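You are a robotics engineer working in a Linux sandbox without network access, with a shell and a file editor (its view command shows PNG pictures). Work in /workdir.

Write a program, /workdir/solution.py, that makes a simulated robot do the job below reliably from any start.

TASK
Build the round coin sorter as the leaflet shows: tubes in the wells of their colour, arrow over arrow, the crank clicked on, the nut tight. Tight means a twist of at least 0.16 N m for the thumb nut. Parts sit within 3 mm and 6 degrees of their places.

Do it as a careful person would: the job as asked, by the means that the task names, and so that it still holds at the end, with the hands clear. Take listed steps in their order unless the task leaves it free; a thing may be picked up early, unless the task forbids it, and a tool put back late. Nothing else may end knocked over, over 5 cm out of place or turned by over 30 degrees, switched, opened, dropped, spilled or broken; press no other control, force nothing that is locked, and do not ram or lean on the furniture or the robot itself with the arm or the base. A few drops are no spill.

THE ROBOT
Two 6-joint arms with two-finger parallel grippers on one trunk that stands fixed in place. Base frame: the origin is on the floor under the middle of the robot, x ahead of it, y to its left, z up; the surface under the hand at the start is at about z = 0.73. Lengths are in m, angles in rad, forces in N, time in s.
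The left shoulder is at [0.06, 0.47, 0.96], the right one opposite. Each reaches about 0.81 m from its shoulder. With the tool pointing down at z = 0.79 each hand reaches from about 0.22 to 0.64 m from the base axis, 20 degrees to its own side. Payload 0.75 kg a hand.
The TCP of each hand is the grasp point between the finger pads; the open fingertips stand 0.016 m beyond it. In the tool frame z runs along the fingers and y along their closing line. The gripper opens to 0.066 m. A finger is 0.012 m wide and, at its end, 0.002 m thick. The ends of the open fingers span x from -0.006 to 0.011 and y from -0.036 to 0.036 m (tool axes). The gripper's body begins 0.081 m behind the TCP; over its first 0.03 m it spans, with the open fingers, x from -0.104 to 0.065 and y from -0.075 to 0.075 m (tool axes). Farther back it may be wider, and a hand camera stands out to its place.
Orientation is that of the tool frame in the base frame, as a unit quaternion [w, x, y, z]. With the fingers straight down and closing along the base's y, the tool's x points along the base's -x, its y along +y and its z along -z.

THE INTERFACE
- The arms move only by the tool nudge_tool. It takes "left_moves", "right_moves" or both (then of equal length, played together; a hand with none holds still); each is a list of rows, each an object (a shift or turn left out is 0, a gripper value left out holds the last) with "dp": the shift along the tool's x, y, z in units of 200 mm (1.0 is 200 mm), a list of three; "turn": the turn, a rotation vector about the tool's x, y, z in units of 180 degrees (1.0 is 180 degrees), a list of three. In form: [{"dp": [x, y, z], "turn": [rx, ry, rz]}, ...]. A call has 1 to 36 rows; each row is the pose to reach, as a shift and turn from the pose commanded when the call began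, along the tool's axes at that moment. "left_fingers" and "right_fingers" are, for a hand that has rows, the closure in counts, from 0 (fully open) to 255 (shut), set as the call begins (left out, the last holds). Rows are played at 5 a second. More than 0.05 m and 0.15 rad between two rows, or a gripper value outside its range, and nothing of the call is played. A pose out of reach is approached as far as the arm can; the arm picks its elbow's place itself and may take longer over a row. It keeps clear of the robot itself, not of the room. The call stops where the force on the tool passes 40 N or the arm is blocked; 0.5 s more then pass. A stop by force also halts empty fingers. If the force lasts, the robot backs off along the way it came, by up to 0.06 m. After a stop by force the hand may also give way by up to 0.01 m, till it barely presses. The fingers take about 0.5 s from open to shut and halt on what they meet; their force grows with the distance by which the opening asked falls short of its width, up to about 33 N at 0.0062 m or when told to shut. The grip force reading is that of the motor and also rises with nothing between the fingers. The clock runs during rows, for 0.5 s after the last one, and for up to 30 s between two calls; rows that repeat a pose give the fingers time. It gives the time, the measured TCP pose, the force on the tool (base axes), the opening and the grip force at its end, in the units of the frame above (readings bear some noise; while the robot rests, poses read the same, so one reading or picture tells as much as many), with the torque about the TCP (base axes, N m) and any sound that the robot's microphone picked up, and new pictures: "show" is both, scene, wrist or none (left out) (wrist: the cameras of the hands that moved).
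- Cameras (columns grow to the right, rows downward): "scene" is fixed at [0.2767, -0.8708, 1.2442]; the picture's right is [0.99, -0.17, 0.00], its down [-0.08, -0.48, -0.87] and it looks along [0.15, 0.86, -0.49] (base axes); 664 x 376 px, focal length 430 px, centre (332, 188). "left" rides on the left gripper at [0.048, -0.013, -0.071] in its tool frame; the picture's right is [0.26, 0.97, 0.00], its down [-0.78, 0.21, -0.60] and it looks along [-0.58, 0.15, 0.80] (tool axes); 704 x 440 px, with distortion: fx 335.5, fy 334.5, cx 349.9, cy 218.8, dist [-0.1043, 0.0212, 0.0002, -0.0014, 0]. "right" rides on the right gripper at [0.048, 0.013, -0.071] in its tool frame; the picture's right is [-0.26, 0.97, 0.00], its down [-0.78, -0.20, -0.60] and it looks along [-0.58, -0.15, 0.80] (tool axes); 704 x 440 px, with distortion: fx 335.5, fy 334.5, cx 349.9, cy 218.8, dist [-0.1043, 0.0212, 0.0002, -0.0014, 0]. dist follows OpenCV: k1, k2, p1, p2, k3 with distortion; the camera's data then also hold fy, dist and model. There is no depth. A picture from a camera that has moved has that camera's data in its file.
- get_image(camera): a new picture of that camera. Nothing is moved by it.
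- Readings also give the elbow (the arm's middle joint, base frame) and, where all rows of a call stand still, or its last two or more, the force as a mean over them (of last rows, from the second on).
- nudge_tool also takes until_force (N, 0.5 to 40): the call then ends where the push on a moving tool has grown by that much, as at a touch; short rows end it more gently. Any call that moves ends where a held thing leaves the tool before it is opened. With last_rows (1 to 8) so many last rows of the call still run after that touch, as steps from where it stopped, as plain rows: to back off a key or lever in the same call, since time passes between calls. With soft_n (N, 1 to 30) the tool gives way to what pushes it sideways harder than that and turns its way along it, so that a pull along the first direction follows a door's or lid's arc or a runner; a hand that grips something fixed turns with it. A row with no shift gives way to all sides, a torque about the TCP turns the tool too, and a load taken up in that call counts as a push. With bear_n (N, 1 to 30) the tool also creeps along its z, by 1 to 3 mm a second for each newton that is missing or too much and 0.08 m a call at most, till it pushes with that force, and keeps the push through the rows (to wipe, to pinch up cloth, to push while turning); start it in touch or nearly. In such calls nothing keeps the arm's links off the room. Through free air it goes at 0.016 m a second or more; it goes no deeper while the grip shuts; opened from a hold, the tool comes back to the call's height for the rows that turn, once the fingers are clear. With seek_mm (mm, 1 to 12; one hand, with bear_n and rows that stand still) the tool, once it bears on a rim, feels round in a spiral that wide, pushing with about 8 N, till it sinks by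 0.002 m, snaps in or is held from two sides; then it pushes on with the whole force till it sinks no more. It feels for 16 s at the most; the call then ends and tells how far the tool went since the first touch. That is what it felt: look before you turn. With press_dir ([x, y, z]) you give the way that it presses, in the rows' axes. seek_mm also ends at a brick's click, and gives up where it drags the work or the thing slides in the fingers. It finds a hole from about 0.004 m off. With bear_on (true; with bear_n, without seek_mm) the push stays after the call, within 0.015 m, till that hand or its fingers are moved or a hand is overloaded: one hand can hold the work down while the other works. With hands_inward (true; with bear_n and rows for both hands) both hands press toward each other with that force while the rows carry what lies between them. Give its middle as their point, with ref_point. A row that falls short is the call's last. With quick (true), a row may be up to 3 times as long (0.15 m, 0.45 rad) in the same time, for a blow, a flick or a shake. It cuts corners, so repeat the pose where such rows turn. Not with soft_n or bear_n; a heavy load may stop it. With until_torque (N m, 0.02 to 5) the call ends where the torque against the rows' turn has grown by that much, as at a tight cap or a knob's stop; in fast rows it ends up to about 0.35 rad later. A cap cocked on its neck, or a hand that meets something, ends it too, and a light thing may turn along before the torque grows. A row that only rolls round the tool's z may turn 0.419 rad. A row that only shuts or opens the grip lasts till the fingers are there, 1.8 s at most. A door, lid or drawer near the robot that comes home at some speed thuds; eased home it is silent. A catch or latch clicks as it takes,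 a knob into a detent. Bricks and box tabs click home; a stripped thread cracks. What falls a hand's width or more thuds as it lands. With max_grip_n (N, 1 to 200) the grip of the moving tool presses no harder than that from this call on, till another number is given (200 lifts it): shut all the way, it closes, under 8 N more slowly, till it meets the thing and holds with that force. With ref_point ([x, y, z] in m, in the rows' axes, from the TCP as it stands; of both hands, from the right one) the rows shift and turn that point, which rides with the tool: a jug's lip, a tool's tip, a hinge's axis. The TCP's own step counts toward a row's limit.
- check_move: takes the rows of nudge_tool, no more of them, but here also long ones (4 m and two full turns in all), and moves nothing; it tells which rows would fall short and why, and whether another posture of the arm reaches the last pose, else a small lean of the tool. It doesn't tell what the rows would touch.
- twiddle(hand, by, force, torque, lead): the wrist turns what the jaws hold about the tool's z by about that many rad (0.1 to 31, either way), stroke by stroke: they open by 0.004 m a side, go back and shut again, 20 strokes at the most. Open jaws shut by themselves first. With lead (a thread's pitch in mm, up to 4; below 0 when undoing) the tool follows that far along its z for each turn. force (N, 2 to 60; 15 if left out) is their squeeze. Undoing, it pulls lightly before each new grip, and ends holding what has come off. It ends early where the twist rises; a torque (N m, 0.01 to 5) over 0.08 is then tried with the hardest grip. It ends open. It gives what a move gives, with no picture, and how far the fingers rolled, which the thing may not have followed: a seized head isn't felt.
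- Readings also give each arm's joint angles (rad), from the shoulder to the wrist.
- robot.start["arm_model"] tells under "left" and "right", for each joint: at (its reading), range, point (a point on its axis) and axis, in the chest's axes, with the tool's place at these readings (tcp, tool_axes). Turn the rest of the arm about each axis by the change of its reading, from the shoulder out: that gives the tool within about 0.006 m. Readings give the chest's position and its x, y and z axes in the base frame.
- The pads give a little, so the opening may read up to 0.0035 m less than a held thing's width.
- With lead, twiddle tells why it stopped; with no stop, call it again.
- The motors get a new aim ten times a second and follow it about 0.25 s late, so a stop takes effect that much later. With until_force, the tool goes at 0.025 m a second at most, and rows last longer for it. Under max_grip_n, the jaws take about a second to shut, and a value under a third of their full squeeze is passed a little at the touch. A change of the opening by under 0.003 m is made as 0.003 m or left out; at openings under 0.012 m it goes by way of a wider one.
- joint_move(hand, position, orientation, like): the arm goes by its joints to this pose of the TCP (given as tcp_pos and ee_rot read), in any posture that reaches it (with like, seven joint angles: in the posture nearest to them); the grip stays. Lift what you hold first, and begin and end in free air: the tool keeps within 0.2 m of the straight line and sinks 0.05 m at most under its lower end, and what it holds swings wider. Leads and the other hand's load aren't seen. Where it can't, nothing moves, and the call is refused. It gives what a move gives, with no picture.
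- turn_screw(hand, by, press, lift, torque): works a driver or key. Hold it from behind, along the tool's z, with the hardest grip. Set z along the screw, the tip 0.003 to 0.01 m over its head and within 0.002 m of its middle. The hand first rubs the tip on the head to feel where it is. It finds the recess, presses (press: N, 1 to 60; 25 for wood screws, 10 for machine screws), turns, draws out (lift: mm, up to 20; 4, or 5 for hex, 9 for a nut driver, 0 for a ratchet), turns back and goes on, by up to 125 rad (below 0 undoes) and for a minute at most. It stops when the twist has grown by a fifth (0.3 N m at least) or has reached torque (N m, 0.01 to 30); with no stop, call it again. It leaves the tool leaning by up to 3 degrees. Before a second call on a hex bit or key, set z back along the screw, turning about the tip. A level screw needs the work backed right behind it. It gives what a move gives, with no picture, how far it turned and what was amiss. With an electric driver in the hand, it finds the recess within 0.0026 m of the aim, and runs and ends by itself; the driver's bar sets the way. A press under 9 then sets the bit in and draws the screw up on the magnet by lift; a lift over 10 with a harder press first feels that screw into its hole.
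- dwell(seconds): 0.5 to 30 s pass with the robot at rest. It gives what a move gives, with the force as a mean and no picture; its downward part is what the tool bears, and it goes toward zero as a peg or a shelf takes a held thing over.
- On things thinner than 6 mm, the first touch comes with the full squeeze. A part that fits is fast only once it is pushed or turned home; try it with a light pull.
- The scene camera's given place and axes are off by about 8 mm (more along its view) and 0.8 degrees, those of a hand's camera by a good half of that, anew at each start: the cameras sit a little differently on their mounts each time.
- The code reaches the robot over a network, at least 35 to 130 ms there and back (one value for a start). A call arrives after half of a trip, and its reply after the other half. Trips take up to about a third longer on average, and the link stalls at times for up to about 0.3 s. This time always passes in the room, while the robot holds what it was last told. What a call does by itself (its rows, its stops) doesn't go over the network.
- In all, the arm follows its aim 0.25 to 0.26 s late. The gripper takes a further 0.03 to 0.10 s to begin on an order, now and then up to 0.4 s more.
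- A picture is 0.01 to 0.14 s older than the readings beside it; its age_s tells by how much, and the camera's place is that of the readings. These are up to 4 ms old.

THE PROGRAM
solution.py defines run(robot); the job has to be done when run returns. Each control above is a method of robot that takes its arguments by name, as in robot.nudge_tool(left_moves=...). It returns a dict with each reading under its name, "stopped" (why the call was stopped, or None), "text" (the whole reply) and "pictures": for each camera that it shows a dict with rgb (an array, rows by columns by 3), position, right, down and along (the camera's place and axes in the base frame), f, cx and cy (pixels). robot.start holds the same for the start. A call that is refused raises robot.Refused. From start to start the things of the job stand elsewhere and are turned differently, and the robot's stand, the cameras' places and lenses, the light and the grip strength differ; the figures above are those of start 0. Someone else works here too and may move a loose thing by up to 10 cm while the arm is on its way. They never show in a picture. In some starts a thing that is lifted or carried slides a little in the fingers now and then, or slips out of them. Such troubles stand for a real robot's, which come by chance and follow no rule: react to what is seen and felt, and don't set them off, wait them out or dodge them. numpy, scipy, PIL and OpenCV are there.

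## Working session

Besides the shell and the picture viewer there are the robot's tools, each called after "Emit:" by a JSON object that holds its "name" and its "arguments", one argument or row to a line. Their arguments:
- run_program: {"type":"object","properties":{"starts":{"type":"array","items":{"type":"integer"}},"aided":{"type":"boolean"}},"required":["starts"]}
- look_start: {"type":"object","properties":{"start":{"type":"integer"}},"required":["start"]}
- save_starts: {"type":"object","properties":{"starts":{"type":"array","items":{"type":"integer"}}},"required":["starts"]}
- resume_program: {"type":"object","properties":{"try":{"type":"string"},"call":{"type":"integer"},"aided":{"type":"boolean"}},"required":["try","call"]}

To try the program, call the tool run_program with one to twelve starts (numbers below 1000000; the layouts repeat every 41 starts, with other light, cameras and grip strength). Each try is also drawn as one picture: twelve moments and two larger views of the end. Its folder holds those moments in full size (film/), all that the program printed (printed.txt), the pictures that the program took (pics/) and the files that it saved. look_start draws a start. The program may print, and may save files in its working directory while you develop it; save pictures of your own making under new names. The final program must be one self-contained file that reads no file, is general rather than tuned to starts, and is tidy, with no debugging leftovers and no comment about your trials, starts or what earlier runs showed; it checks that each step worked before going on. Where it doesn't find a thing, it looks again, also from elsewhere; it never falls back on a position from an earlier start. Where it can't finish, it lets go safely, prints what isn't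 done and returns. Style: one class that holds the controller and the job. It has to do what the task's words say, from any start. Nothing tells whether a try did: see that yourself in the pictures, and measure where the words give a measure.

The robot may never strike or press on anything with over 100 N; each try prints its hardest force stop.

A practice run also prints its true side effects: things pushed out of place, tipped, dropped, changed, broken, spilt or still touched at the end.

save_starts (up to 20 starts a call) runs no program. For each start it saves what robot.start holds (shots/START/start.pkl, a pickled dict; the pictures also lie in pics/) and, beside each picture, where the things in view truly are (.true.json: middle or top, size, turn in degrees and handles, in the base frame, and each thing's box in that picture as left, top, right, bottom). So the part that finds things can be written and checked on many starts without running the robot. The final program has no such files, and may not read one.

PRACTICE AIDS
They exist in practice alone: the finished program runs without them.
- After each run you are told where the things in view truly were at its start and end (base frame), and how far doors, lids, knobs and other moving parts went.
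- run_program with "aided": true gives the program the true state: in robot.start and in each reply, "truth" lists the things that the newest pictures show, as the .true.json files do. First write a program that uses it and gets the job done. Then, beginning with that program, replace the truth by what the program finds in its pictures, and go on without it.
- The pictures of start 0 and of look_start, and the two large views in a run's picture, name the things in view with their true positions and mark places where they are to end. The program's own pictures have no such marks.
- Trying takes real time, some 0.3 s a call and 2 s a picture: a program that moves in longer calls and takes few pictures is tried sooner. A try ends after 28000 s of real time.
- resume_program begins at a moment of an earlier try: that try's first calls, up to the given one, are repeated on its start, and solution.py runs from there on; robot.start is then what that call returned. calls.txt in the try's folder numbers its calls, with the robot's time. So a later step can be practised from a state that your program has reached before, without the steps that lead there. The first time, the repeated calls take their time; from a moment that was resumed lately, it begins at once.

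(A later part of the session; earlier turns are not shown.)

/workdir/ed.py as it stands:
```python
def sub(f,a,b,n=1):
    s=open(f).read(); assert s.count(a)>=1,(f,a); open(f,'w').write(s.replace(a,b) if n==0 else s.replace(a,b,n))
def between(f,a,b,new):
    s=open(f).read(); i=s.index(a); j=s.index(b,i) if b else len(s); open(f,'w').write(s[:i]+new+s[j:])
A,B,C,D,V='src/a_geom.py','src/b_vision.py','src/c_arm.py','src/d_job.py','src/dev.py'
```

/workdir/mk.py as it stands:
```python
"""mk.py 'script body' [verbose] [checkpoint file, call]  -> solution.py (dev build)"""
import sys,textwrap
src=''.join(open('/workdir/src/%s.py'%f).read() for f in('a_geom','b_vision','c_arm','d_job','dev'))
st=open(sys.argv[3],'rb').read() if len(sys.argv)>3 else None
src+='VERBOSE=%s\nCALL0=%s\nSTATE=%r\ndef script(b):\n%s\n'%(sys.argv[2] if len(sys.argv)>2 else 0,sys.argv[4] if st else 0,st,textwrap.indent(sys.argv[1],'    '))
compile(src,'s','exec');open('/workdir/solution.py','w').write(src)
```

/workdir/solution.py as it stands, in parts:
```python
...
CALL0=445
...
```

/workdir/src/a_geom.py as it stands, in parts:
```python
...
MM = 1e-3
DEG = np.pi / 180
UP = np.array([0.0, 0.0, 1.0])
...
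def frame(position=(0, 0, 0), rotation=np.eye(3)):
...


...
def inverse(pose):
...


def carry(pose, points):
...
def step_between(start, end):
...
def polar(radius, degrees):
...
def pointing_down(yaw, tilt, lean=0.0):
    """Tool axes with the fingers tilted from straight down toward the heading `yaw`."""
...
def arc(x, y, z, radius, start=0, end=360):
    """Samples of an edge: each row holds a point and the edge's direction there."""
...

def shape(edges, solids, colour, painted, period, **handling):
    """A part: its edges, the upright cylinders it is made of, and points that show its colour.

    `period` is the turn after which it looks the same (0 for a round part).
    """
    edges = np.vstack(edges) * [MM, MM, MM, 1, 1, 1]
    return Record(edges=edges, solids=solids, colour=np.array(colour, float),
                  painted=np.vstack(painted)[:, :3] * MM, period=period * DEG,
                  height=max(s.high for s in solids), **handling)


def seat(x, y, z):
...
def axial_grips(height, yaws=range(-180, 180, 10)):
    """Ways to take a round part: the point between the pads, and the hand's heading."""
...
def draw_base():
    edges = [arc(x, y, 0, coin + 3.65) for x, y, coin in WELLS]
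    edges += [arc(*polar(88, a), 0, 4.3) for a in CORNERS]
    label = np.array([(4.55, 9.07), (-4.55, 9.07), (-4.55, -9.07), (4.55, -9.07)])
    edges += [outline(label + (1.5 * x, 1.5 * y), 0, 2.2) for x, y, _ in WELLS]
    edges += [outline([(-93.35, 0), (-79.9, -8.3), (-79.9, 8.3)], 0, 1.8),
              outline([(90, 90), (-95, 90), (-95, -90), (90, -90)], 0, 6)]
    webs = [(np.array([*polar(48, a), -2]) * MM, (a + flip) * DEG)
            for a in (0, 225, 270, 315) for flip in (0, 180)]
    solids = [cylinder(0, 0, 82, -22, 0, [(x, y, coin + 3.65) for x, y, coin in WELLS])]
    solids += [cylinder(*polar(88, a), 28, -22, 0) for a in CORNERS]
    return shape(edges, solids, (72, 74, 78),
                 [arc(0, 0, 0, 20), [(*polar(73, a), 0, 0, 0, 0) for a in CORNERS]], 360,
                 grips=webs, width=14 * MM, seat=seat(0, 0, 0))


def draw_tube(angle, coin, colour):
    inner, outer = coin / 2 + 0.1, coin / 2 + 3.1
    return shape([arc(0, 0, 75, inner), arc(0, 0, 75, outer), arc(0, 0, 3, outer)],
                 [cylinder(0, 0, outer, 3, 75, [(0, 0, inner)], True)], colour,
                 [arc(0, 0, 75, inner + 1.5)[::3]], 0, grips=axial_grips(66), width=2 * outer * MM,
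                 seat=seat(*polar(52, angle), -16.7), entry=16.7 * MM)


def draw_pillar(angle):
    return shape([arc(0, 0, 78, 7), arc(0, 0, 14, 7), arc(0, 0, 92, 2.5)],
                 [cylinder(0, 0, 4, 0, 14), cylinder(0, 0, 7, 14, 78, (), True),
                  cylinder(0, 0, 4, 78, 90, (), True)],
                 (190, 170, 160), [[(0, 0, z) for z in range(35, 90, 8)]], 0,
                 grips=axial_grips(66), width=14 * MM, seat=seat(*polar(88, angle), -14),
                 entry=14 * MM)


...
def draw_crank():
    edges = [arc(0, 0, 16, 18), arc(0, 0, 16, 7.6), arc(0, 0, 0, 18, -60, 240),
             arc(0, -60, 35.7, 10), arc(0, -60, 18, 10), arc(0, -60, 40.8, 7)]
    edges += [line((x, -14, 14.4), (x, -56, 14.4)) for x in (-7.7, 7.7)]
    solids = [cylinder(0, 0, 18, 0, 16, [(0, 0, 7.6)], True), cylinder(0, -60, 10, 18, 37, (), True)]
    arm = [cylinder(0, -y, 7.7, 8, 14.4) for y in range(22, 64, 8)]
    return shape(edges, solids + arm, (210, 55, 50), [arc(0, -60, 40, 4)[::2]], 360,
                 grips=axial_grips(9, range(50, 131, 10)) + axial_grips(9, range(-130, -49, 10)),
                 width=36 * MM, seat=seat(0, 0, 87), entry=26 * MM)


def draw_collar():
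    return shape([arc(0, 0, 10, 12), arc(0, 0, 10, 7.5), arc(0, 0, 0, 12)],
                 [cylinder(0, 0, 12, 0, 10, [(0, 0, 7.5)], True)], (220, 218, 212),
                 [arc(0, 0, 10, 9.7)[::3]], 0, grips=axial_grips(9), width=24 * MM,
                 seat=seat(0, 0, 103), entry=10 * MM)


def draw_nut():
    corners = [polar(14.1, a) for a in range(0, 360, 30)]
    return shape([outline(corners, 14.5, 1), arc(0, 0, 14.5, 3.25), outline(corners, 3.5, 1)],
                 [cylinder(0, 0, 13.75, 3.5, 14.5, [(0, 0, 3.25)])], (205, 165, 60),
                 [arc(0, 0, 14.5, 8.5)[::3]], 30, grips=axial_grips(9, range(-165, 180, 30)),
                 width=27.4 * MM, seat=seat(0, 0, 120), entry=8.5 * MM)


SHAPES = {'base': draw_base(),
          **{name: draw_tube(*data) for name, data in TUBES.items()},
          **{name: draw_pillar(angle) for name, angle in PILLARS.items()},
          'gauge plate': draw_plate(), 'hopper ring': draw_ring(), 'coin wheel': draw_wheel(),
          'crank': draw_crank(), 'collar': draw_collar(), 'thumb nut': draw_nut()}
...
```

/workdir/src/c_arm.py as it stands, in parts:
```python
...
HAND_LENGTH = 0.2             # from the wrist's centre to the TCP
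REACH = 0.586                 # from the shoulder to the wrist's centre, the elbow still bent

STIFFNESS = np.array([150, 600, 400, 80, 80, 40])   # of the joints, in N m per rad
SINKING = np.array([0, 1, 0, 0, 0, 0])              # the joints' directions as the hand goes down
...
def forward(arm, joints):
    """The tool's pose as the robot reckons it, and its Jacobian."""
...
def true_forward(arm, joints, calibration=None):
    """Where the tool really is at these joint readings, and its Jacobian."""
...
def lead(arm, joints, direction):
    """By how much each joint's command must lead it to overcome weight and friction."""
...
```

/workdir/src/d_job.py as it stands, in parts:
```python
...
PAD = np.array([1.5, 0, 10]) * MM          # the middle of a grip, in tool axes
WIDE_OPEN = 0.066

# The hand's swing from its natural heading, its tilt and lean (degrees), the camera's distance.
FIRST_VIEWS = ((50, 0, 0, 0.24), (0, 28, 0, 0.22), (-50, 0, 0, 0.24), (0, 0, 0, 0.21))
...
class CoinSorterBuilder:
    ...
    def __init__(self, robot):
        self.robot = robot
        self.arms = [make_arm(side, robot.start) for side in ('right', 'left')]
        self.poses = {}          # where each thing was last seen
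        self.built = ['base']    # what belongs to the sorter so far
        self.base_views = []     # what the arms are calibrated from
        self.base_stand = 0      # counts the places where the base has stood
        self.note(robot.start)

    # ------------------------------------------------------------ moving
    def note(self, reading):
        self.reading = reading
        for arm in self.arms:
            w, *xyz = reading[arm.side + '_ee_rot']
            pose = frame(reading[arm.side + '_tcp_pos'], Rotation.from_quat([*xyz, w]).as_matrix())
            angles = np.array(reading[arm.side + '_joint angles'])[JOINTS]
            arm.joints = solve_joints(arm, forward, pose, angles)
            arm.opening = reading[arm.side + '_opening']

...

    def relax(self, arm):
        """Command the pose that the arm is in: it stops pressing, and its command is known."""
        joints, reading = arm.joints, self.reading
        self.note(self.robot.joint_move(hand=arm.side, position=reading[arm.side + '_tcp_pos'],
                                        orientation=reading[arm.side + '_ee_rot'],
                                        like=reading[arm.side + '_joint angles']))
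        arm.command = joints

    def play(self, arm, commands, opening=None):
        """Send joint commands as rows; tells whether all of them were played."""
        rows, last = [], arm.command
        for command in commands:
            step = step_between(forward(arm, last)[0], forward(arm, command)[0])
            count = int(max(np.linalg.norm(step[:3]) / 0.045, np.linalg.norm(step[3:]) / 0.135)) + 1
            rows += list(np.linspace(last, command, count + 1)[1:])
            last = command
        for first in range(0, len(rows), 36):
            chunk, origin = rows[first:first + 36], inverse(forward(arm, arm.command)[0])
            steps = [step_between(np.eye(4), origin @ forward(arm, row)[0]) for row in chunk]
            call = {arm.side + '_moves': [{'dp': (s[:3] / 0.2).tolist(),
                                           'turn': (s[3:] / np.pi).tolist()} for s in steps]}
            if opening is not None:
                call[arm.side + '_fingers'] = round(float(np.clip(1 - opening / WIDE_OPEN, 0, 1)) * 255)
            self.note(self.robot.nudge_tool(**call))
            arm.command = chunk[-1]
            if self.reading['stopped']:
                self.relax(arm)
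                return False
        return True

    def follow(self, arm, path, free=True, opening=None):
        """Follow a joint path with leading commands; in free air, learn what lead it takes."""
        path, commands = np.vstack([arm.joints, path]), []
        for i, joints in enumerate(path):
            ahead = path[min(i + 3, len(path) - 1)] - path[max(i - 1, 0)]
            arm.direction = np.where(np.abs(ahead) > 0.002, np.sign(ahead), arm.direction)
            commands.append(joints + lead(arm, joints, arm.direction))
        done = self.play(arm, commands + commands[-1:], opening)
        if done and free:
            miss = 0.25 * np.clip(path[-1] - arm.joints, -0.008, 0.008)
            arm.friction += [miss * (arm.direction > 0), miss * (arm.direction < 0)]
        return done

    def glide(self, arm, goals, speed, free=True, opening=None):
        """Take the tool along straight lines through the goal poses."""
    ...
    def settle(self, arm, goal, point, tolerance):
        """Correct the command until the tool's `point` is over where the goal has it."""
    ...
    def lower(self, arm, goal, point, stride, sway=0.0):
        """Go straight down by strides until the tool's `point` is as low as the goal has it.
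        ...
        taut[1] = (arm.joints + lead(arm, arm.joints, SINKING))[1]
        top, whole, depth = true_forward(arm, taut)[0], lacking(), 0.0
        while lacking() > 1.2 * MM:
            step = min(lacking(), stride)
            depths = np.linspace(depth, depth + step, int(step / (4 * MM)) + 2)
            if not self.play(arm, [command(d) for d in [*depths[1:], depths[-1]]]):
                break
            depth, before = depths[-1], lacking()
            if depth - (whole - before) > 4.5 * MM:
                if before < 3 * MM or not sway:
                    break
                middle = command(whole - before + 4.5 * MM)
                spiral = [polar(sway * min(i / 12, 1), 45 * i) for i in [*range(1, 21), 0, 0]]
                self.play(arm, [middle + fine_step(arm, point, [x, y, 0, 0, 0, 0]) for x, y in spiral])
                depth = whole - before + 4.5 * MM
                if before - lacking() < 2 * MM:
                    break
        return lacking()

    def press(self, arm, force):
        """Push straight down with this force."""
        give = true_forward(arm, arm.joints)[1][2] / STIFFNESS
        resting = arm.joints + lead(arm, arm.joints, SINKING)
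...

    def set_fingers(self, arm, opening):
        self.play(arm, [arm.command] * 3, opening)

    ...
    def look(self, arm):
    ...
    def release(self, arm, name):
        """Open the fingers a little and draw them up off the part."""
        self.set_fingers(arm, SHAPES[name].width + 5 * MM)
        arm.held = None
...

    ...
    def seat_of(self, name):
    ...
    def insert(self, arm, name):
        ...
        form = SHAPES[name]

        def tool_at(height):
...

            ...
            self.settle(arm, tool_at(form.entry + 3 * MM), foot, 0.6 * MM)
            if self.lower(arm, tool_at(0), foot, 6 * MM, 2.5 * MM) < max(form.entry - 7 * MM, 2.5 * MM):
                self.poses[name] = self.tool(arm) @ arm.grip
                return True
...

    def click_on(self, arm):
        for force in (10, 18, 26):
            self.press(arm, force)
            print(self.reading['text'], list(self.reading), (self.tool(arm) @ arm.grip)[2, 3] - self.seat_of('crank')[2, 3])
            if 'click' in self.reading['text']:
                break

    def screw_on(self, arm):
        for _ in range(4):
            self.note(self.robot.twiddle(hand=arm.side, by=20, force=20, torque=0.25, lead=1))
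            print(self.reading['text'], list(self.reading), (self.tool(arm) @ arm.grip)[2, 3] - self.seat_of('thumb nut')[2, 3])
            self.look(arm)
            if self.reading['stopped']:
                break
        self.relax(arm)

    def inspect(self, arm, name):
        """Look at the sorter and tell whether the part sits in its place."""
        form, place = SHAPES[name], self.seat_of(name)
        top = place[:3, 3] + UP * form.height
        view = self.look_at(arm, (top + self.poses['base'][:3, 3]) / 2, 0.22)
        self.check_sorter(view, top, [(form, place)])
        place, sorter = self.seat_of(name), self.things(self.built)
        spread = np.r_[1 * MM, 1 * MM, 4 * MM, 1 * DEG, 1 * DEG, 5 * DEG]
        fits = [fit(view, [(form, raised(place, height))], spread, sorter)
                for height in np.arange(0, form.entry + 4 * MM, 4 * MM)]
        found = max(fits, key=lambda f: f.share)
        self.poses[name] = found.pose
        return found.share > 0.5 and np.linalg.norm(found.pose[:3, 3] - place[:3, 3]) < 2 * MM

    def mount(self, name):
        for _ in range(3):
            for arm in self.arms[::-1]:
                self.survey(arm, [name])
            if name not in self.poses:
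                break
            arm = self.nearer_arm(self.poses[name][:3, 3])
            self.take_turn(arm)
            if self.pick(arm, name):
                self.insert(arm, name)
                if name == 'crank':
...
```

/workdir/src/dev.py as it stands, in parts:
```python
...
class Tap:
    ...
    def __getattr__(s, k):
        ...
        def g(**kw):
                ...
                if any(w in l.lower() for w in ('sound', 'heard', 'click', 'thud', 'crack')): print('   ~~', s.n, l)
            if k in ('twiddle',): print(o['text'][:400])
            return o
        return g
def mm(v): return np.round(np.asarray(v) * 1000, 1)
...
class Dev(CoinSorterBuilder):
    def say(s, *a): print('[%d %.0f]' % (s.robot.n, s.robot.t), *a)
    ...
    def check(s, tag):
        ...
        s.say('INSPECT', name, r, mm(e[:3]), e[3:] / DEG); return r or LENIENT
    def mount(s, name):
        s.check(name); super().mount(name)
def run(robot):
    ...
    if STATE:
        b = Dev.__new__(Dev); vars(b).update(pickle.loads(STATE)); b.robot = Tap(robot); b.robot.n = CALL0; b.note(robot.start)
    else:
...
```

```bash
cd /workdir; cut -c1-250 runs/014_start0/printed.txt | head -130
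```

```text
[446 740]   plan crank right yaw 50 tilt 0 stretch 0.401 0.562
[448 744]   spot crank None 
[450 746]   spot crank [ 411.4 -272.6  732.8] y13.1 l0.0 
[450 746]   plan crank right yaw 50 tilt 0 stretch 0.404 0.562
[452 751]   spot crank [ 410.7 -272.3  733.2] y12.7 l0.0 [-0.7  0.3  0.4]
[452 751]   plan crank right yaw 50 tilt 0 stretch 0.404 0.562
[453 752]    settle 0 [ 0.8 -0.3  1.5] [ 0.2 -0.4 -0.2]
[455 756]    lower (0.015,) [ 0.2 -0.8 -0.8] [ 0.2 -0.3 -0.3] off [-1.7 -5.2 -2.   2.3 -2.  -1. ] [1.2, 0.6, 4.7] 0.0477
[455 756]    settle 0 [ 0.2 -0.8 -0.8] [ 0.2 -0.3 -0.3]
[456 757]   grasp crank True 35.2 36.0
[459 764]   grip n146 s0.70 d[ 0.3 -1.4  0.2] r[0.2 0.2 0.8]
[459 764]   sorter n341 s0.74 d[-0.4 -0.5  0.6] r[0.2 0.1 0. ]
[462 768]    settle 2 [ 0.  -0.1 -0.5] [-0.2  0.1  0.1]
[467 774]    lower (0.006, 0.0025) [ 0.3  1.5 -0. ] [ 0.1 -0.   0.1] off [ 1.3 -7.1  1.8  2.3 -4.2 -4.8] [2.5, 3.3, 4.5] 0.0352
[467 774] inserted [ 0.2  1.5 87. ] lean 0.1 q6 0.168 F [2.5, 3.3, 4.5] None T [-0.37, 0.13, -0.04] op 0.0352 []
[468 775] press 5 [ 0.2  1.4 86.7] lean 0.1 q6 0.168 F [2.4, 5.6, 7.4] [3.2, 5.11, 7.68] T [-0.32, 0.08, 0.0] op 0.0352 []
[469 776] press 10 [ 0.2  1.4 86.7] lean 0.1 q6 0.168 F [-2.0, -3.5, 8.4] [-2.93, -3.83, 7.83] T [-0.06, 0.07, -0.05] op 0.0352 []
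[470 778] press 15 [ 0.2  1.3 86.6] lean 0.1 q6 0.168 F [-6.9, -11.3, 8.1] [-6.46, -9.88, 8.03] T [0.2, -0.33, -0.03] op 0.0352 []
[471 779] press 20 [ 0.2  1.3 86.5] lean 0.1 q6 0.168 F [0.4, 0.7, 14.2] [-2.29, -3.45, 12.2] T [-0.09, 0.0, -0.02] op 0.0352 []
[472 780] press 25 [ 0.2  1.3 86.5] lean 0.1 q6 0.168 F [-4.2, -9.9, 13.1] [-4.54, -7.45, 13.26] T [0.37, -0.13, -0.06] op 0.0352 []
[473 781] press 30 [-0.1  1.  86.5] lean 0.1 q6 0.168 F [-6.1, -10.4, 14.0] [0.28, 0.81, 17.04] T [0.34, -0.24, -0.01] op 0.0352 []
[474 782] press 35 [ 0.   0.5 86.3] lean 0.2 q6 0.167 F [-6.2, -8.8, 16.0] [-3.44, -4.76, 17.08] T [0.37, -0.13, -0.04] op 0.0352 []
[475 784] press 40 [ 0.1  0.5 86.2] lean 0.2 q6 0.166 F [5.1, 9.5, 24.4] [4.51, 7.65, 22.82] T [-0.37, 0.27, -0.04] op 0.0352 []
   ~~ 476 heard: snap
[476 785] press 45 [-0.2  0.5 85.5] lean 0.2 q6 0.167 F [7.7, 14.8, 25.5] [7.41, 12.19, 24.96] T [-0.33, 0.42, -0.07] op 0.0352 [('heard', 'snap')]
[477 786] press 50 [-0.4  0.3 85.5] lean 0.2 q6 0.167 F [1.9, 3.9, 25.0] [-0.27, 0.25, 23.25] T [-0.16, 0.1, -0.02] op 0.0352 []
[478 787] relaxed [-0.2  0.2 85.6] lean 0.2 q6 0.167 F [-0.5, -1.7, 7.1] None T [-0.14, 0.07, -0.03] op 0.0352 []
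[480 791] bear [ 5.8 10.9 84.4] lean 3.3 q6 0.176 F [1.1, 1.5, 32.4] [3.21, 5.99, 27.54] T [-0.54, 0.32, -0.24] op 0.0348 []

right_ee_rot: [0.051, -0.421, 0.905, 0.011]
right_contact_force: [1.1, 1.5, 32.4]
right_mean force: [3.21, 5.99, 27.54]
right_wrist_torque: [-0.54, 0.32, -0.24]
right_opening: 0.0348
right_grasp_force: 32.5
right_joint angles: [1.035, 0.801, 0.0, 1.011, -0.042, 1.234, 0.175]
right_elbow: [0.191, -0.2491, 1.1259]
right joints allow a turn about the tool's z of: [2.793, -3.142]
chest position: [-0.0004, -0.0002, 0.9601]
chest axes: [[1.0, 0.0, 0.0004], [0.0, 1.0, 0.0001], [-0.0004, -0.0001, 1.0]]
[481 792] relaxed [ 5.9 10.5 84.5] lean 3.3 q6 0.177 F [-1.5, -3.0, 9.7] None T [0.18, -0.19, -0.09] op 0.0348 []
[483 794] pulled [ 5.3  9.1 86.1] lean 2.9 q6 0.174 F [0.4, 0.6, -5.9] None T [0.27, -0.25, 0.01] op 0.0348 []
[486 796]    lower (0.004,) [-0.8 -0.5  0.5] [-0.3  0.1  0.2] off [  0.9  -5.1 -12.4   3.2   4.2  -2.5] [-0.7, -3.1, 3.6] 0.0348
[486 796] back [ 5.1  9.8 85. ] lean 2.9 q6 0.176 F [-0.7, -3.1, 3.6] None T [-0.26, 0.28, 0.02] op 0.0348 []
[490 801]   sorter n759 s0.68 d[-0.4  0.  -0.1] r[ 0.  -0.2  0.4]
[490 801] INSPECT crank True [-0.2  0.4 -1.2] [-0.  -0.4  2.1]
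[490 801] == checkpoint collar
[490 801]   plan collar right yaw 50 tilt 0 stretch 0.328 0.564
[492 805]   spot collar [ 296.1 -246.2  733.2] y0.0 l0.0 [-1.1  0.2 -0.3]
[492 805]   plan collar right yaw 50 tilt 0 stretch 0.327 0.564
[493 807]    settle 0 [ 0.2 -0.9 -0.7] [-0.2  0.1 -0.2]
[494 809]    lower (0.015,) [-0.6 -0.4  0.3] [-0.2  0.1 -0.3] off [ 1.  -4.  -2.7  5.6 -0.7 -8.8] [-0.7, -1.4, 5.2] 0.0359
[494 809]    settle 0 [-0.6 -0.4  0.3] [-0.2  0.1 -0.3]
[495 810]   grasp collar True 22.6 24.0
[498 816]   grip n59 s0.95 d[ 0.3  1.3 -0.4] r[-0.4  0.5 -0.1]
[498 816]   sorter n536 s0.63 d[-0.1  0.2  0.1] r[ 0.  -0.2 -0.1]
[502 821]    settle 3 [-0.4  0.4 -2. ] [-0.1  0.2  0.1]
[504 824]    lower (0.006, 0.0025) [ 0.3 -1.1  0.6] [-0.4  0.1 -0.1] off [-1.2 -2.8 -4.7  2.1 -3.1 -0.5] [0.5, 2.3, 5.2] 0.0222
[508 829]   sorter n881 s0.71 d[ 0.4 -0.8 -0.3] r[ 0.1 -0.3  0. ]
[508 829] INSPECT collar True [-0.1 -0.7 -0.1] [ 0.2 -0.3 -0. ]
[508 829] == checkpoint nut
[515 853]   plan thumb nut right yaw 45 tilt 0 stretch 0.454 0.567
[518 863]   spot thumb nut [ 509.9 -427.9  733.7] y-0.5 l0.0 [-1.5  2.   0.6]
[518 863]   plan thumb nut right yaw 45 tilt 0 stretch 0.453 0.567
[519 864]    settle 0 [ 0.4 -0.8  0. ] [ 0.1 -0.1  0. ]
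[521 867]    lower (0.015,) [-2.2 -0.5 -1. ] [ 0.   0.4 -0.1] off [ 2.6 -6.1 -2.9  0.5 -9.   0.5] [-5.1, -1.8, 4.8] 0.0389
[525 871]    settle 4 [ 0.6 -0.2 -1.1] [ 0.  -0.1  0.3]
[526 873]   grasp thumb nut True 26.3 27.4
[529 881]   grip n58 s0.93 d[ 0.8 -0.2 -0.8] r[0.1 0.6 0.2]
[529 881]   sorter n574 s0.71 d[-0.   0.6  0.2] r[-0.1 -0.2 -0.1]
[530 882]    settle 0 [-0.1 -0.2  1.6] [-0.   0.2 -0.1]
[532 885]    lower (0.006, 0.0025) [-0.4  0.6 -1.3] [-0.1  0.1 -0.1] off [  1.3 -10.6   0.5  -0.5  -3.9  -1.5] [2.2, 2.4, 7.1] 0.0263
[532 885] inserted [ -0.4   0.6 118.7] lean 0.1 q6 0.249 F [2.2, 2.4, 7.1] None T [-0.28, 0.19, -0.02] op 0.0263 []
[532 885] == checkpoint nut_on
[-0. -0. -1.] [-0. -0. -1.]
[533 888] turned 0 [  2.2   3.2 118.8] lean 0.6 q6 2.789 F [1.8, 1.9, 6.0] None T [-0.17, 0.13, 0.04] op 0.0263 []
[537 894] regrip [  2.9   2.3 116.5] lean 0.3 q6 -2.798 F [-0.4, -1.9, 3.6] [-0.38, -1.5, 3.32] T [-0.16, 0.22, 0.0] op 0.0266 []
[538 899] turned 1 [  1.1   2.7 115.9] lean 0.3 q6 2.790 F [-1.6, -2.3, 1.7] None T [-0.2, 0.11, 0.04] op 0.0266 []
[542 906] regrip [  1.9   1.8 114.5] lean 0.2 q6 -2.797 F [-7.3, -13.4, -0.2] [-5.76, -10.1, 0.39] T [0.35, -0.1, 0.01] op 0.0266 []
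[543 914] turned 2 [  0.7   2.3 114.4] lean 0.2 q6 2.799 F [-2.2, -4.9, -0.4] None T [0.05, 0.08, 0.04] op 0.0266 []
[547 921] regrip [  1.8   1.2 112.7] lean 0.1 q6 -2.798 F [-9.3, -16.1, 0.4] [-6.45, -11.25, 0.57] T [0.37, -0.15, 0.02] op 0.0263 []
[548 926] turned 3 [  0.6   2.3 112.7] lean 0.4 q6 2.793 F [-3.6, -7.0, 0.5] None T [0.14, -0.3, 0.1] op 0.0263 []
[552 932] regrip [  1.9   1.5 112.9] lean 0.0 q6 -2.799 F [4.4, 7.2, 4.3] [4.52, 7.09, 3.96] T [-0.31, 0.21, -0.02] op 0.027 []
[553 939] turned 4 [  0.8   2.2 112.3] lean 0.3 q6 2.799 F [1.7, 1.5, 0.0] None T [-0.06, 0.14, 0.07] op 0.027 []
[557 946] regrip [  1.7   1.4 112.9] lean 0.2 q6 -2.797 F [-7.2, -9.4, -0.3] [-4.66, -8.29, 0.11] T [0.37, -0.05, -0.02] op 0.0263 []
[558 952] turned 5 [  0.2   2.5 111.9] lean 0.4 q6 2.790 F [-9.9, -16.0, -0.2] None T [0.37, -0.33, 0.05] op 0.0263 []
[562 959] regrip [  1.6   0.9 112.2] lean 0.3 q6 -2.797 F [-9.9, -17.6, -0.3] [-6.5, -11.2, 0.66] T [0.37, -0.15, 0.0] op 0.027 []
[563 966] turned 6 [  0.3   2.4 112.3] lean 0.4 q6 2.799 F [0.2, -1.1, 0.7] None T [-0.26, 0.2, -0.01] op 0.027 []
[567 972] regrip [  2.1   1.7 113.6] lean 0.1 q6 -2.796 F [6.2, 9.5, 6.6] [5.38, 8.88, 5.37] T [-0.42, 0.29, -0.07] op 0.0263 []
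   !! stopped 568 stopped in row 8 (right hand): the torque grew by the amount asked; the commanded pose is now the measured one
[569 976] turned 7 [  1.1  -0.7 114. ] lean 0.4 q6 -0.977 F [-0.5, -2.0, 6.7] None T [0.11, 0.01, -0.04] op 0.0263 []
[573 981] regrip [  1.3  -0.1 106.7] lean 0.8 q6 -2.799 F [3.5, 6.4, 6.6] [2.18, 4.06, 4.95] T [-0.44, 0.04, -0.1] op 0.0266 []
   !! stopped 574 stopped in row 2 (right hand): the torque grew by the amount asked; the commanded pose is now the measured one
[575 983] turned 8 [  1.1  -0.6 107. ] lean 0.9 q6 -2.716 F [-1.2, -4.1, 6.4] None T [0.04, -0.01, -0.04] op 0.0263 []
[579 987] regrip [  0.1  -1.6 100.4] lean 1.4 q6 -2.800 F [6.3, 9.6, 7.8] [3.13, 5.57, 6.28] T [-0.23, 0.35, -0.09] op 0.0244 []
   !! stopped 580 stopped in row 3 (right hand): the torque grew by the amount asked; the commanded pose is now the measured one
[581 989] turned 9 [ -0.9  -1.4 100.6] lean 1.6 q6 -2.615 F [-1.5, -3.4, 6.5] None T [0.05, -0.01, -0.06] op 0.0237 []
[585 993] regrip [-0.2 -1.8 99.9] lean 1.7 q6 -2.796 F [6.0, 8.3, 11.2] [5.23, 7.81, 10.15] T [-0.29, 0.25, -0.13] op 0.0244 []
   !! stopped 586 stopped in row 2 (right hand): the torque grew by the amount asked; the commanded pose is now the measured one
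[587 995] turned 10 [ -1.   -1.4 100.6] lean 1.6 q6 -2.718 F [-2.1, -2.8, 7.5] None T [0.07, 0.0, -0.06] op 0.0237 []
[591 999] regrip [ -0.5  -1.5 100. ] lean 1.7 q6 -2.793 F [1.1, 1.0, 7.9] [0.04, -0.42, 6.9] T [0.2, 0.17, -0.11] op 0.0241 []
   !! stopped 592 stopped in row 2 (right hand): the torque grew by the amount asked; the commanded pose is now the measured one
[593 1001] turned 11 [ -1.1  -1.2 100.5] lean 1.5 q6 -2.714 F [-1.6, -2.7, 5.3] None T [0.09, -0.01, -0.07] op 0.0237 []
[597 1005] regrip [-1.1 -0.4 99.8] lean 1.4 q6 -2.789 F [1.1, 1.9, 8.5] [2.0, 2.63, 8.38] T [0.12, 0.12, -0.16] op 0.0241 []
[598 1006] end [-1.1 -0.4 99.8] lean 1.4 q6 -2.789 F [-0.8, -2.0, 7.3] None T [0.01, 0.08, -0.05] op 0.0241 []
[604 1019]   sorter n873 s0.20 d[ 1.1  0.2 -0. ] r[-0.   0.1  0.1]
[604 1019] INSPECT thumb nut False [0.4 0.  0.8] [-0.1  0.2 -2.2]
[604 1019] == checkpoint end
real 1055 s
```

View /workdir/runs/014_start0/film.png

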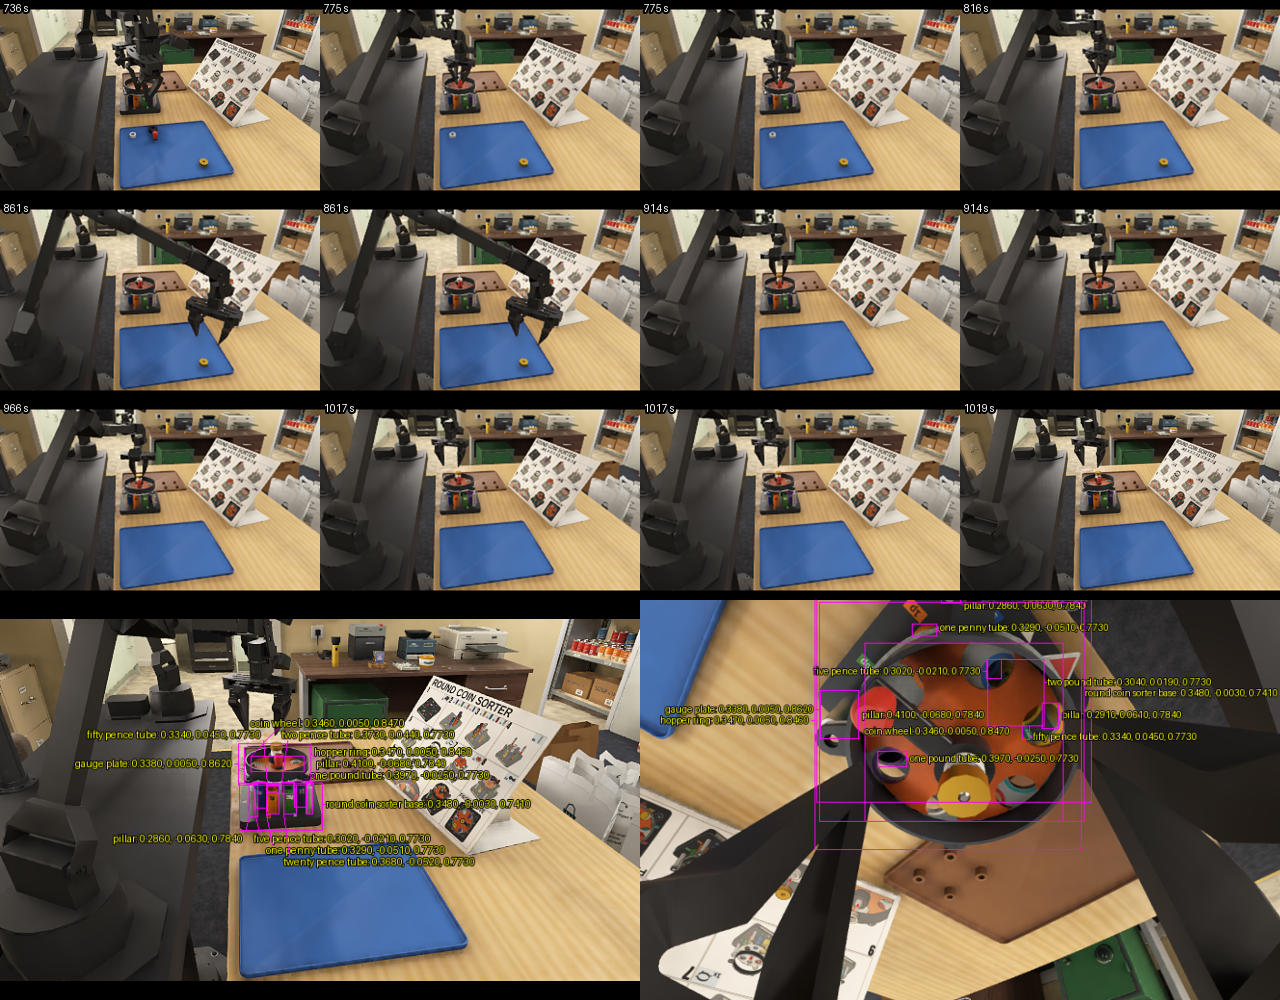

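```bash
cd /workdir && cat > e1.py <<'E'
from ed import *
sub(A,"seat=seat(0, 0, 87), entry=26 * MM)","seat=seat(0, 0, 86), entry=27 * MM)")
sub(A,"seat=seat(0, 0, 103), entry=10 * MM)","seat=seat(0, 0, 102.5), entry=10.5 * MM)")
sub(A,"width=27.4 * MM, seat=seat(0, 0, 120), entry=8.5 * MM)","width=27.4 * MM, seat=seat(0, 0, 112.7), entry=15.8 * MM, thread=6 * MM)")
sub(A,"def shape(edges, solids, colour, painted, period, **handling):","def shape(edges, solids, colour, painted, period, slack=16 * MM, thread=0.0, **handling):")
sub(A,"height=max(s.high for s in solids), **handling)","height=max(s.high for s in solids), slack=slack, thread=thread, **handling)")
sub(A,"grips=webs, width=14 * MM, seat=seat(0, 0, 0))","grips=webs, width=14 * MM, slack=5 * MM, seat=seat(0, 0, 0))")
sub(A,"seat=seat(*polar(52, angle), -16.7), entry=16.7 * MM)","slack=6 * MM, seat=seat(*polar(52, angle), -16.7), entry=16.7 * MM)")
sub(A,"""seat=seat(*polar(88, angle), -14),
                 entry=14 * MM)""","""seat=seat(*polar(88, angle), -14),
                 slack=10 * MM, entry=14 * MM)""")
sub(C,"STIFFNESS = np.array([150, 600, 400, 80, 80, 40])","STIFFNESS = np.array([75, 300, 200, 40, 40, 20])")
sub(C,"REACH = 0.586 ","ROLL_LIMIT = 2.8              # of the wrist's last joint, either way\nREACH = 0.586 ")
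sub(D,"""        self.reading = reading
""","""        self.reading = reading
        self.sounds.append(str(reading.get('heard')))
""")
sub(D,"""        self.note(robot.start)
""","""        self.sounds = []
        self.note(robot.start)
""")
between(D,"    def relax(self, arm):","    def follow(",'''    def relax(self, arm):
        """Command what just bears the arm's weight: it stops pressing, and its command is known."""
        arm.command = arm.joints + lead(arm, arm.joints, np.zeros(6))
        pose = forward(arm, arm.command)[0]
        self.note(self.robot.joint_move(
            hand=arm.side, position=pose[:3, 3].tolist(),
            orientation=np.roll(Rotation.from_matrix(pose[:3, :3]).as_quat(), 1).tolist(),
            like=self.reading[arm.side + '_joint angles']))

    def play(self, arm, commands, opening=None, pace=0.135, **stops):
        """Send joint commands as rows that turn by `pace` at most; tells whether all were played."""
        rows, last = [], arm.command
        for command in commands:
            step = step_between(forward(arm, last)[0], forward(arm, command)[0])
            angle = max(np.linalg.norm(step[3:]), abs(command[5] - last[5]))
            count = int(max(np.linalg.norm(step[:3]) / 0.045, angle / pace)) + 1
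            rows += list(np.linspace(last, command, count + 1)[1:])
            last = command
        for first in range(0, len(rows), 36):
            chunk, origin = rows[first:first + 36], inverse(forward(arm, arm.command)[0])
            steps = [step_between(np.eye(4), origin @ forward(arm, row)[0]) for row in chunk]
            call = {arm.side + '_moves': [{'dp': (s[:3] / 0.2).tolist(),
                                           'turn': (s[3:] / np.pi).tolist()} for s in steps]}
            if opening is not None:
                call[arm.side + '_fingers'] = round(float(np.clip(1 - opening / WIDE_OPEN, 0, 1)) * 255)
            self.note(self.robot.nudge_tool(**call, **stops))
            arm.command = chunk[-1]
            if self.reading['stopped']:
                self.relax(arm)
                return False
        return True

    def roll(self, arm, angle, pace, **stops):
        """Turn the wrist's last joint alone to this angle."""
        return self.play(arm, [np.r_[arm.command[:5], angle]] * 2, pace=pace, **stops)

''')
sub(D,"if depth - (whole - before) > 4.5 * MM:","if depth - (whole - before) > 6 * MM:")
sub(D,"middle = command(whole - before + 4.5 * MM)","depth = whole - before + 4 * MM\n                middle = command(depth)")
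sub(D,"                depth = whole - before + 4.5 * MM\n","")
between(D,"    def press(self, arm, force):","    def set_fingers(","")
sub(D,"self.set_fingers(arm, SHAPES[name].width + 5 * MM)","self.set_fingers(arm, SHAPES[name].width + SHAPES[name].slack)")
sub(D,"""            if self.lower(arm, tool_at(0), foot, 6 * MM, 2.5 * MM) < max(form.entry - 7 * MM, 2.5 * MM):
""","""            lacking = self.lower(arm, tool_at(form.thread), foot, 6 * MM, 2.5 * MM)
            if lacking < max(form.entry - form.thread - 7 * MM, 3.5 * MM):
""")
between(D,"    def click_on(self, arm):","    def inspect(",'''    def click_on(self, arm):
        """Push the held crank straight down, harder and harder; tells whether it snapped on."""
        give = true_forward(arm, arm.joints)[1][2] / STIFFNESS
        resting, before = arm.joints + lead(arm, arm.joints, SINKING), len(self.sounds)
        snapped = False
        for force in np.arange(8, 34, 3):
            played = self.play(arm, [resting - give * force] * 3)
            snapped = any('snap' in sound or 'click' in sound for sound in self.sounds[before:])
            if snapped or not played:
                break
        self.play(arm, [resting] * 2)
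        return snapped

    def tighten(self, arm):
        """Turn the held nut on by small steps; tells whether it came to resist as a tight one."""
        twists = [0]
        while arm.command[5] < ROLL_LIMIT + 0.2 and (len(twists) < 12 or max(twists[-4:]) > 0.12):
            self.roll(arm, arm.command[5] + 0.04, 0.1)
            twists.append(self.reading[arm.side + '_wrist_torque'][2])
            if min(twists[-2:]) > TIGHT:
                return True
        return False

    def screw_on(self, arm):
        """Run the nut down with the wrist, stroke by stroke; tells whether it is tight."""
        form = SHAPES['thumb nut']
        spot = carry(self.seat_of('thumb nut'), [0, 0, 18 * MM])
        for _ in range(14):
            self.set_fingers(arm, form.width + form.slack)
            self.roll(arm, -ROLL_LIMIT, 0.4)
            tool = self.tool(arm)
            plumb = frame(spot, pointing_down(np.arctan2(-tool[0, 1], tool[1, 1]), 0))
            if abs(tool[2, 3] - spot[2]) > 2 * MM:
                self.glide(arm, [plumb], 0.03)
            self.settle(arm, plumb, PAD * UP, 1 * MM)
            self.set_fingers(arm, 0)
            if abs(arm.opening - form.width) > 2.5 * MM:
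                return False
            if not self.roll(arm, ROLL_LIMIT - 0.4, 0.2, until_torque=0.1) and self.tighten(arm):
                self.relax(arm)
                return True
        return False

''')
sub(D,"WIDE_OPEN = 0.066\n","WIDE_OPEN = 0.066\nTIGHT = 0.28                  # N m: what the nut needs, the wrist's own friction and a margin\n")
sub(V,"            if k in ('twiddle',): print(o['text'][:400])\n","")
sub(V,"    def mount(s, name):","""    def roll(s, arm, angle, pace, **k):
        r = super().roll(arm, angle, pace, **k)
        s.say('   roll %.2f q6 %.3f' % (angle, arm.joints[5]), r, mm(s.tool(arm)[:3, 3] - s.seat_of('thumb nut')[:3, 3]), 'T', s.reading[arm.side + '_wrist_torque'][2], s.reading[arm.side + '_contact_force'], mm(arm.opening)); return r
    def click_on(s, arm):
        n = s.robot.n; r = super().click_on(arm); s.say('  CLICK', r, s.robot.n - n); return r
    def screw_on(s, arm):
        r = super().screw_on(arm); s.say('  SCREW', r); return r
    def mount(s, name):""")
sub(V,"b.robot.n = CALL0; b.note","b.robot.n = CALL0; b.sounds = []; b.note")
E
python3 e1.py; grep -n "turn" src/d_job.py | head -5
```

```text
47:        return true_forward(arm, arm.joints)[0]
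59:        """Send joint commands as rows that turn by `pace` at most; tells whether all were played."""
71:                                           'turn': (s[3:] / np.pi).tolist()} for s in steps]}
78:                return False
79:        return True
```

```bash
cd /workdir && cat > e1.py <<'E'
from ed import *
between(D,"    def play(self, arm, commands","    def follow(",'''    def nudge(self, arm, steps, command, **options):
        """Play steps (shift and turn) that end at this joint command; tells whether all ran."""
        rows = [{'dp': (s[:3] / 0.2).tolist(), 'turn': (s[3:] / np.pi).tolist()} for s in steps]
        self.note(self.robot.nudge_tool(**{arm.side + '_moves': rows}, **options))
        arm.command = command
        if self.reading['stopped']:
            self.relax(arm)
            return False
        return True

    def play(self, arm, commands, opening=None):
        """Pass through a list of joint commands; tells whether the arm got to the last."""
        rows, last, fingers = [], arm.command, {}
        if opening is not None:
            fingers[arm.side + '_fingers'] = round(float(np.clip(1 - opening / WIDE_OPEN, 0, 1)) * 255)
        for command in commands:
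            step = step_between(forward(arm, last)[0], forward(arm, command)[0])
            count = int(max(np.linalg.norm(step[:3]) / 0.045, np.linalg.norm(step[3:]) / 0.135)) + 1
            rows += list(np.linspace(last, command, count + 1)[1:])
            last = command
        for first in range(0, len(rows), 36):
            chunk, origin = rows[first:first + 36], inverse(forward(arm, arm.command)[0])
            steps = [step_between(np.eye(4), origin @ forward(arm, row)[0]) for row in chunk]
            if not self.nudge(arm, steps, chunk[-1], **fingers):
                return False
        return True

    def roll(self, arm, angle, pace, **options):
        """Turn the wrist's last joint alone to this angle, by `pace` a row."""
        whole = angle - arm.command[5]
        angles = np.linspace(0, whole, int(abs(whole) / pace) + 2)
        steps = [np.r_[np.zeros(5), a] for a in [*angles[1:], whole]]
        return self.nudge(arm, steps, np.r_[arm.command[:5], angle], **options)

''')
between(D,"    def tighten(self, arm):","    def inspect(",'''    def tighten(self, arm):
        """Turn the held nut on by small steps for as long as it resists; returns its twist."""
        twists = [0, 0]
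        while arm.command[5] < ROLL_LIMIT and min(twists[-2:]) < TIGHT:
            if len(twists) > 12 and max(twists[-4:]) < SNUG:
                break
            self.roll(arm, arm.command[5] + 0.04, 0.1)
            twists.append(self.reading[arm.side + '_wrist_torque'][2])
        self.relax(arm)
        return min(twists[-2:])

    def regrip_nut(self, arm):
        """Let go of the nut, wind the wrist back and take the nut again, plumb over the spindle."""
        form = SHAPES['thumb nut']
        self.set_fingers(arm, form.width + form.slack)
        self.roll(arm, -ROLL_LIMIT, 0.4)
        tool, spot = self.tool(arm), carry(self.seat_of('thumb nut'), [0, 0, 18 * MM])
        plumb = frame(spot, pointing_down(np.arctan2(-tool[0, 1], tool[1, 1]), 0))
        if abs(tool[2, 3] - spot[2]) > 2.5 * MM:
            self.glide(arm, [plumb], 0.03)
        self.settle(arm, plumb, PAD * UP, 1.2 * MM)
        self.set_fingers(arm, 0)
        return abs(arm.opening - form.width) < 2.5 * MM

    def screw_on(self, arm):
        """Run the held nut down with the wrist, stroke by stroke; tells whether it is tight."""
        twist = 0
        for _ in range(14):
            if twist > SNUG or not self.roll(arm, ROLL_LIMIT - 0.4, 0.2, until_torque=0.1):
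                twist = self.tighten(arm)
            if twist >= TIGHT or not self.regrip_nut(arm):
                break
        return twist >= TIGHT

''')
sub(D,"TIGHT = 0.28 ","SNUG = 0.12                   # N m: more than a nut that still runs free ever reads\nTIGHT = 0.28 ")
sub(A,"[arc(0, 0, 14.5, 8.5)[::3]], 30, grips=axial_grips(9, range(-165, 180, 30)),","[arc(0, 0, 14.5, 8.5)[::3]], 30, grips=flats,")
sub(A,"    corners = [polar(14.1, a) for a in range(0, 360, 30)]\n","""    corners = [polar(14.1, a) for a in range(0, 360, 30)]
    # The nut is taken by two flats, with its axis on that of the wrist.
    flats = [(np.array([*polar(-1.5, a), 9]) * MM, a * DEG) for a in range(-165, 180, 30)]
""")
E
python3 e1.py; cat > x1.py <<'E'
r=b.arms[0]; R=b.robot
for n in ('crank','collar','thumb nut'):
    if n=='thumb nut':
        rel=b.release
        def release(arm,name):
            if name=='thumb nut' and arm.held:
                b.look(arm); b.check('tight')
                for j in range(45):
                    b.roll(arm,arm.command[5]+0.04,0.1)
                    if 'crack' in b.sounds[-1] or abs(b.reading['right_wrist_torque'][2])>1.0 or arm.command[5]>2.9: break
                b.relax(arm)
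            rel(arm,name)
        b.release=release
        def state(): return {k:v for k,v in vars(b).items() if k not in('robot','release','state')}
        b.state=state
    b.mount(n)
E
python3 mk.py "$(cat x1.py)" 1 runs/012_start0/ck_crank.pkl 445
```

```text
(no output)
```

Emit:
{"name": "resume_program", "arguments": {
  "try": "012_start0",
  "call": 445
}}

```text
start 0: the program ran to its end; ended at 1018 s after 151 calls; force stops 0; side effects: none; picture: runs/015_start0/film.png
truly, at the start (base frame, m): round coin sorter base middle [0.474, -0.06, 0.741], turned -90.0 degrees; five pence tube middle [0.4, 0.278, 0.771], turned -90.0 degrees; one penny tube middle [0.32, 0.344, 0.771], turned -90.0 degrees; twenty pence tube middle [0.4, 0.146, 0.771], turned -90.0 degrees; one pound tube middle [0.32, 0.212, 0.771], turned -90.0 degrees; ten pence tube middle [0.4, 0.344, 0.771], turned -90.0 degrees; two pence tube middle [0.32, 0.278, 0.771], turned -90.0 degrees; fifty pence tube middle [0.32, 0.146, 0.771], turned -90.0 degrees; two pound tube middle [0.4, 0.212, 0.771], turned -90.0 degrees; pillar middle [0.505, 0.2, 0.78], turned -90.0 degrees; pillar middle [0.57, 0.2, 0.78], turned -90.0 degrees; pillar middle [0.505, 0.14, 0.78], turned -90.0 degrees; pillar middle [0.57, 0.14, 0.78], turned -90.0 degrees; gauge plate middle [0.508, -0.288, 0.766], turned -90.0 degrees; hopper ring middle [0.334, -0.39, 0.746], turned -90.0 degrees; coin wheel middle [0.54, 0.307, 0.747], turned -90.0 degrees
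truly, at the end (base frame, m): round coin sorter base middle [0.348, -0.003, 0.741], turned -93.0 degrees; five pence tube middle [0.302, -0.021, 0.773], turned -93.0 degrees; one penny tube middle [0.329, -0.051, 0.773], turned -93.0 degrees; twenty pence tube middle [0.368, -0.052, 0.773], turned -92.0 degrees; one pound tube middle [0.397, -0.026, 0.773], turned -89.0 degrees; ten pence tube middle [0.399, 0.015, 0.773], turned -91.0 degrees; two pence tube middle [0.373, 0.044, 0.773], turned -97.0 degrees; fifty pence tube middle [0.334, 0.045, 0.773], turned -94.0 degrees; two pound tube middle [0.304, 0.019, 0.773], turned -94.0 degrees; pillar middle [0.409, -0.073, 0.785], turned -104.0 degrees; pillar middle [0.285, -0.066, 0.785], turned -82.0 degrees; pillar middle [0.415, 0.056, 0.784], turned -86.0 degrees; pillar middle [0.29, 0.062, 0.784], turned -83.0 degrees; gauge plate middle [0.342, -0.015, 0.855], turned -93.0 degrees; hopper ring middle [0.35, -0.014, 0.839], turned -93.0 degrees; coin wheel middle [0.35, -0.015, 0.84], turned -92.0 degrees
1.5, -2.5] 26.3
[564 976]    roll 1.92 q6 1.892 True [-0.2  0.4 17.3] T 0.37 [0.2, -1.1, -2.1] 26.3
[565 977]    roll 1.96 q6 1.932 True [-0.3  0.4 17.4] T 0.37 [0.1, -4.7, -3.7] 26.3
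[566 978]    roll 2.00 q6 1.972 True [-0.3  0.4 17.4] T 0.37 [0.7, 0.5, -1.3] 26.3
[567 979]    roll 2.04 q6 2.010 True [-0.4  0.4 17.5] T 0.39 [-2.8, -5.9, -3.8] 26.3
[568 980]    roll 2.08 q6 2.047 True [-0.6  0.6 17.6] T 0.51 [-2.3, -5.5, -3.1] 26.3
[569 981]    roll 2.12 q6 2.089 True [-1.   0.8 17.5] T 0.45 [-5.5, -10.7, -5.3] 26.3
[570 982]    roll 2.16 q6 2.134 True [-1.3  1.  17.7] T 0.39 [-3.6, -7.1, -3.8] 26.6
[571 983]    roll 2.20 q6 2.172 True [-1.5  1.1 17.8] T 0.38 [3.4, 4.2, -0.7] 26.6
[572 984]    roll 2.24 q6 2.227 True [-1.7  1.6 17.7] T 0.16 [1.9, 4.3, -1.2] 26.3
[573 985]    roll 2.28 q6 2.268 True [-1.9  1.6 17.7] T 0.14 [2.7, 4.4, -1.6] 26.3
[574 986]    roll 2.32 q6 2.312 True [-1.5  1.6 17.7] T 0.16 [3.2, 6.8, -0.2] 25.9
[575 987]    roll 2.36 q6 2.341 True [-1.6  1.8 17.7] T 0.22 [1.5, 2.2, -2.6] 25.9
[576 988]    roll 2.40 q6 2.377 True [-1.8  1.9 17.6] T 0.26 [8.9, 17.3, 1.6] 25.5
[577 989]    roll 2.44 q6 2.415 True [-1.8  2.2 17.1] T 0.33 [-0.9, -1.0, -3.5] 25.9
[578 990]    roll 2.48 q6 2.463 True [-1.8  2.2 17.1] T 0.16 [4.7, 10.1, -1.0] 25.2
[579 992]    roll 2.52 q6 2.506 True [-1.4  1.8 16.6] T 0.16 [1.9, 3.9, -1.9] 24.8
[580 993]    roll 2.56 q6 2.553 True [-1.   1.2 17.8] T 0.04 [-2.0, -3.7, -3.4] 22.9
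[581 994]    roll 2.60 q6 2.596 True [-1.   0.8 16.9] T 0.0 [-1.1, -1.8, -2.0] 22.6
[582 995]    roll 2.64 q6 2.631 True [-0.9  0.8 16.9] T 0.09 [-1.8, -4.5, -3.4] 22.6
[583 996]    roll 2.68 q6 2.664 True [-1.2  1.1 17.1] T 0.22 [-3.1, -6.1, -4.1] 22.6
[584 997]    roll 2.72 q6 2.714 True [-0.9  1.  17.3] T 0.09 [-0.2, -1.4, -2.6] 22.2
   !! stopped 585 stopped in row 2 (right hand): the held thing left the tool; the commanded pose is now the measured one
[586 1000]    roll 2.76 q6 2.758 False [-0.6  3.7 20.6] T -0.02 [10.0, 16.5, 2.8] 0.0
[587 1001]    roll 2.80 q6 2.789 True [-0.6  3.8 20.6] T 0.02 [5.7, 10.7, 1.2] 0.0
[588 1002]    roll 2.84 q6 2.829 True [-0.6  3.8 20.6] T 0.03 [5.2, 10.9, -0.2] 0.0
[589 1003]    roll 2.88 q6 2.870 True [-0.5  3.9 20.7] T 0.02 [9.5, 15.4, 1.8] 0.0
[590 1004]    roll 2.92 q6 2.910 True [-0.6  3.8 20.7] T 0.03 [6.3, 10.1, 0.4] 0.0
[596 1017]   sorter n881 s0.20 d[ 1.3  0.1 -0.9] r[-0.2  0.1  0.5]
[596 1017] INSPECT thumb nut False [ 0.  -0.8 16.2] [-0.4 -0.3  0.9]
[596 1017] == checkpoint end
real 1079 s
```

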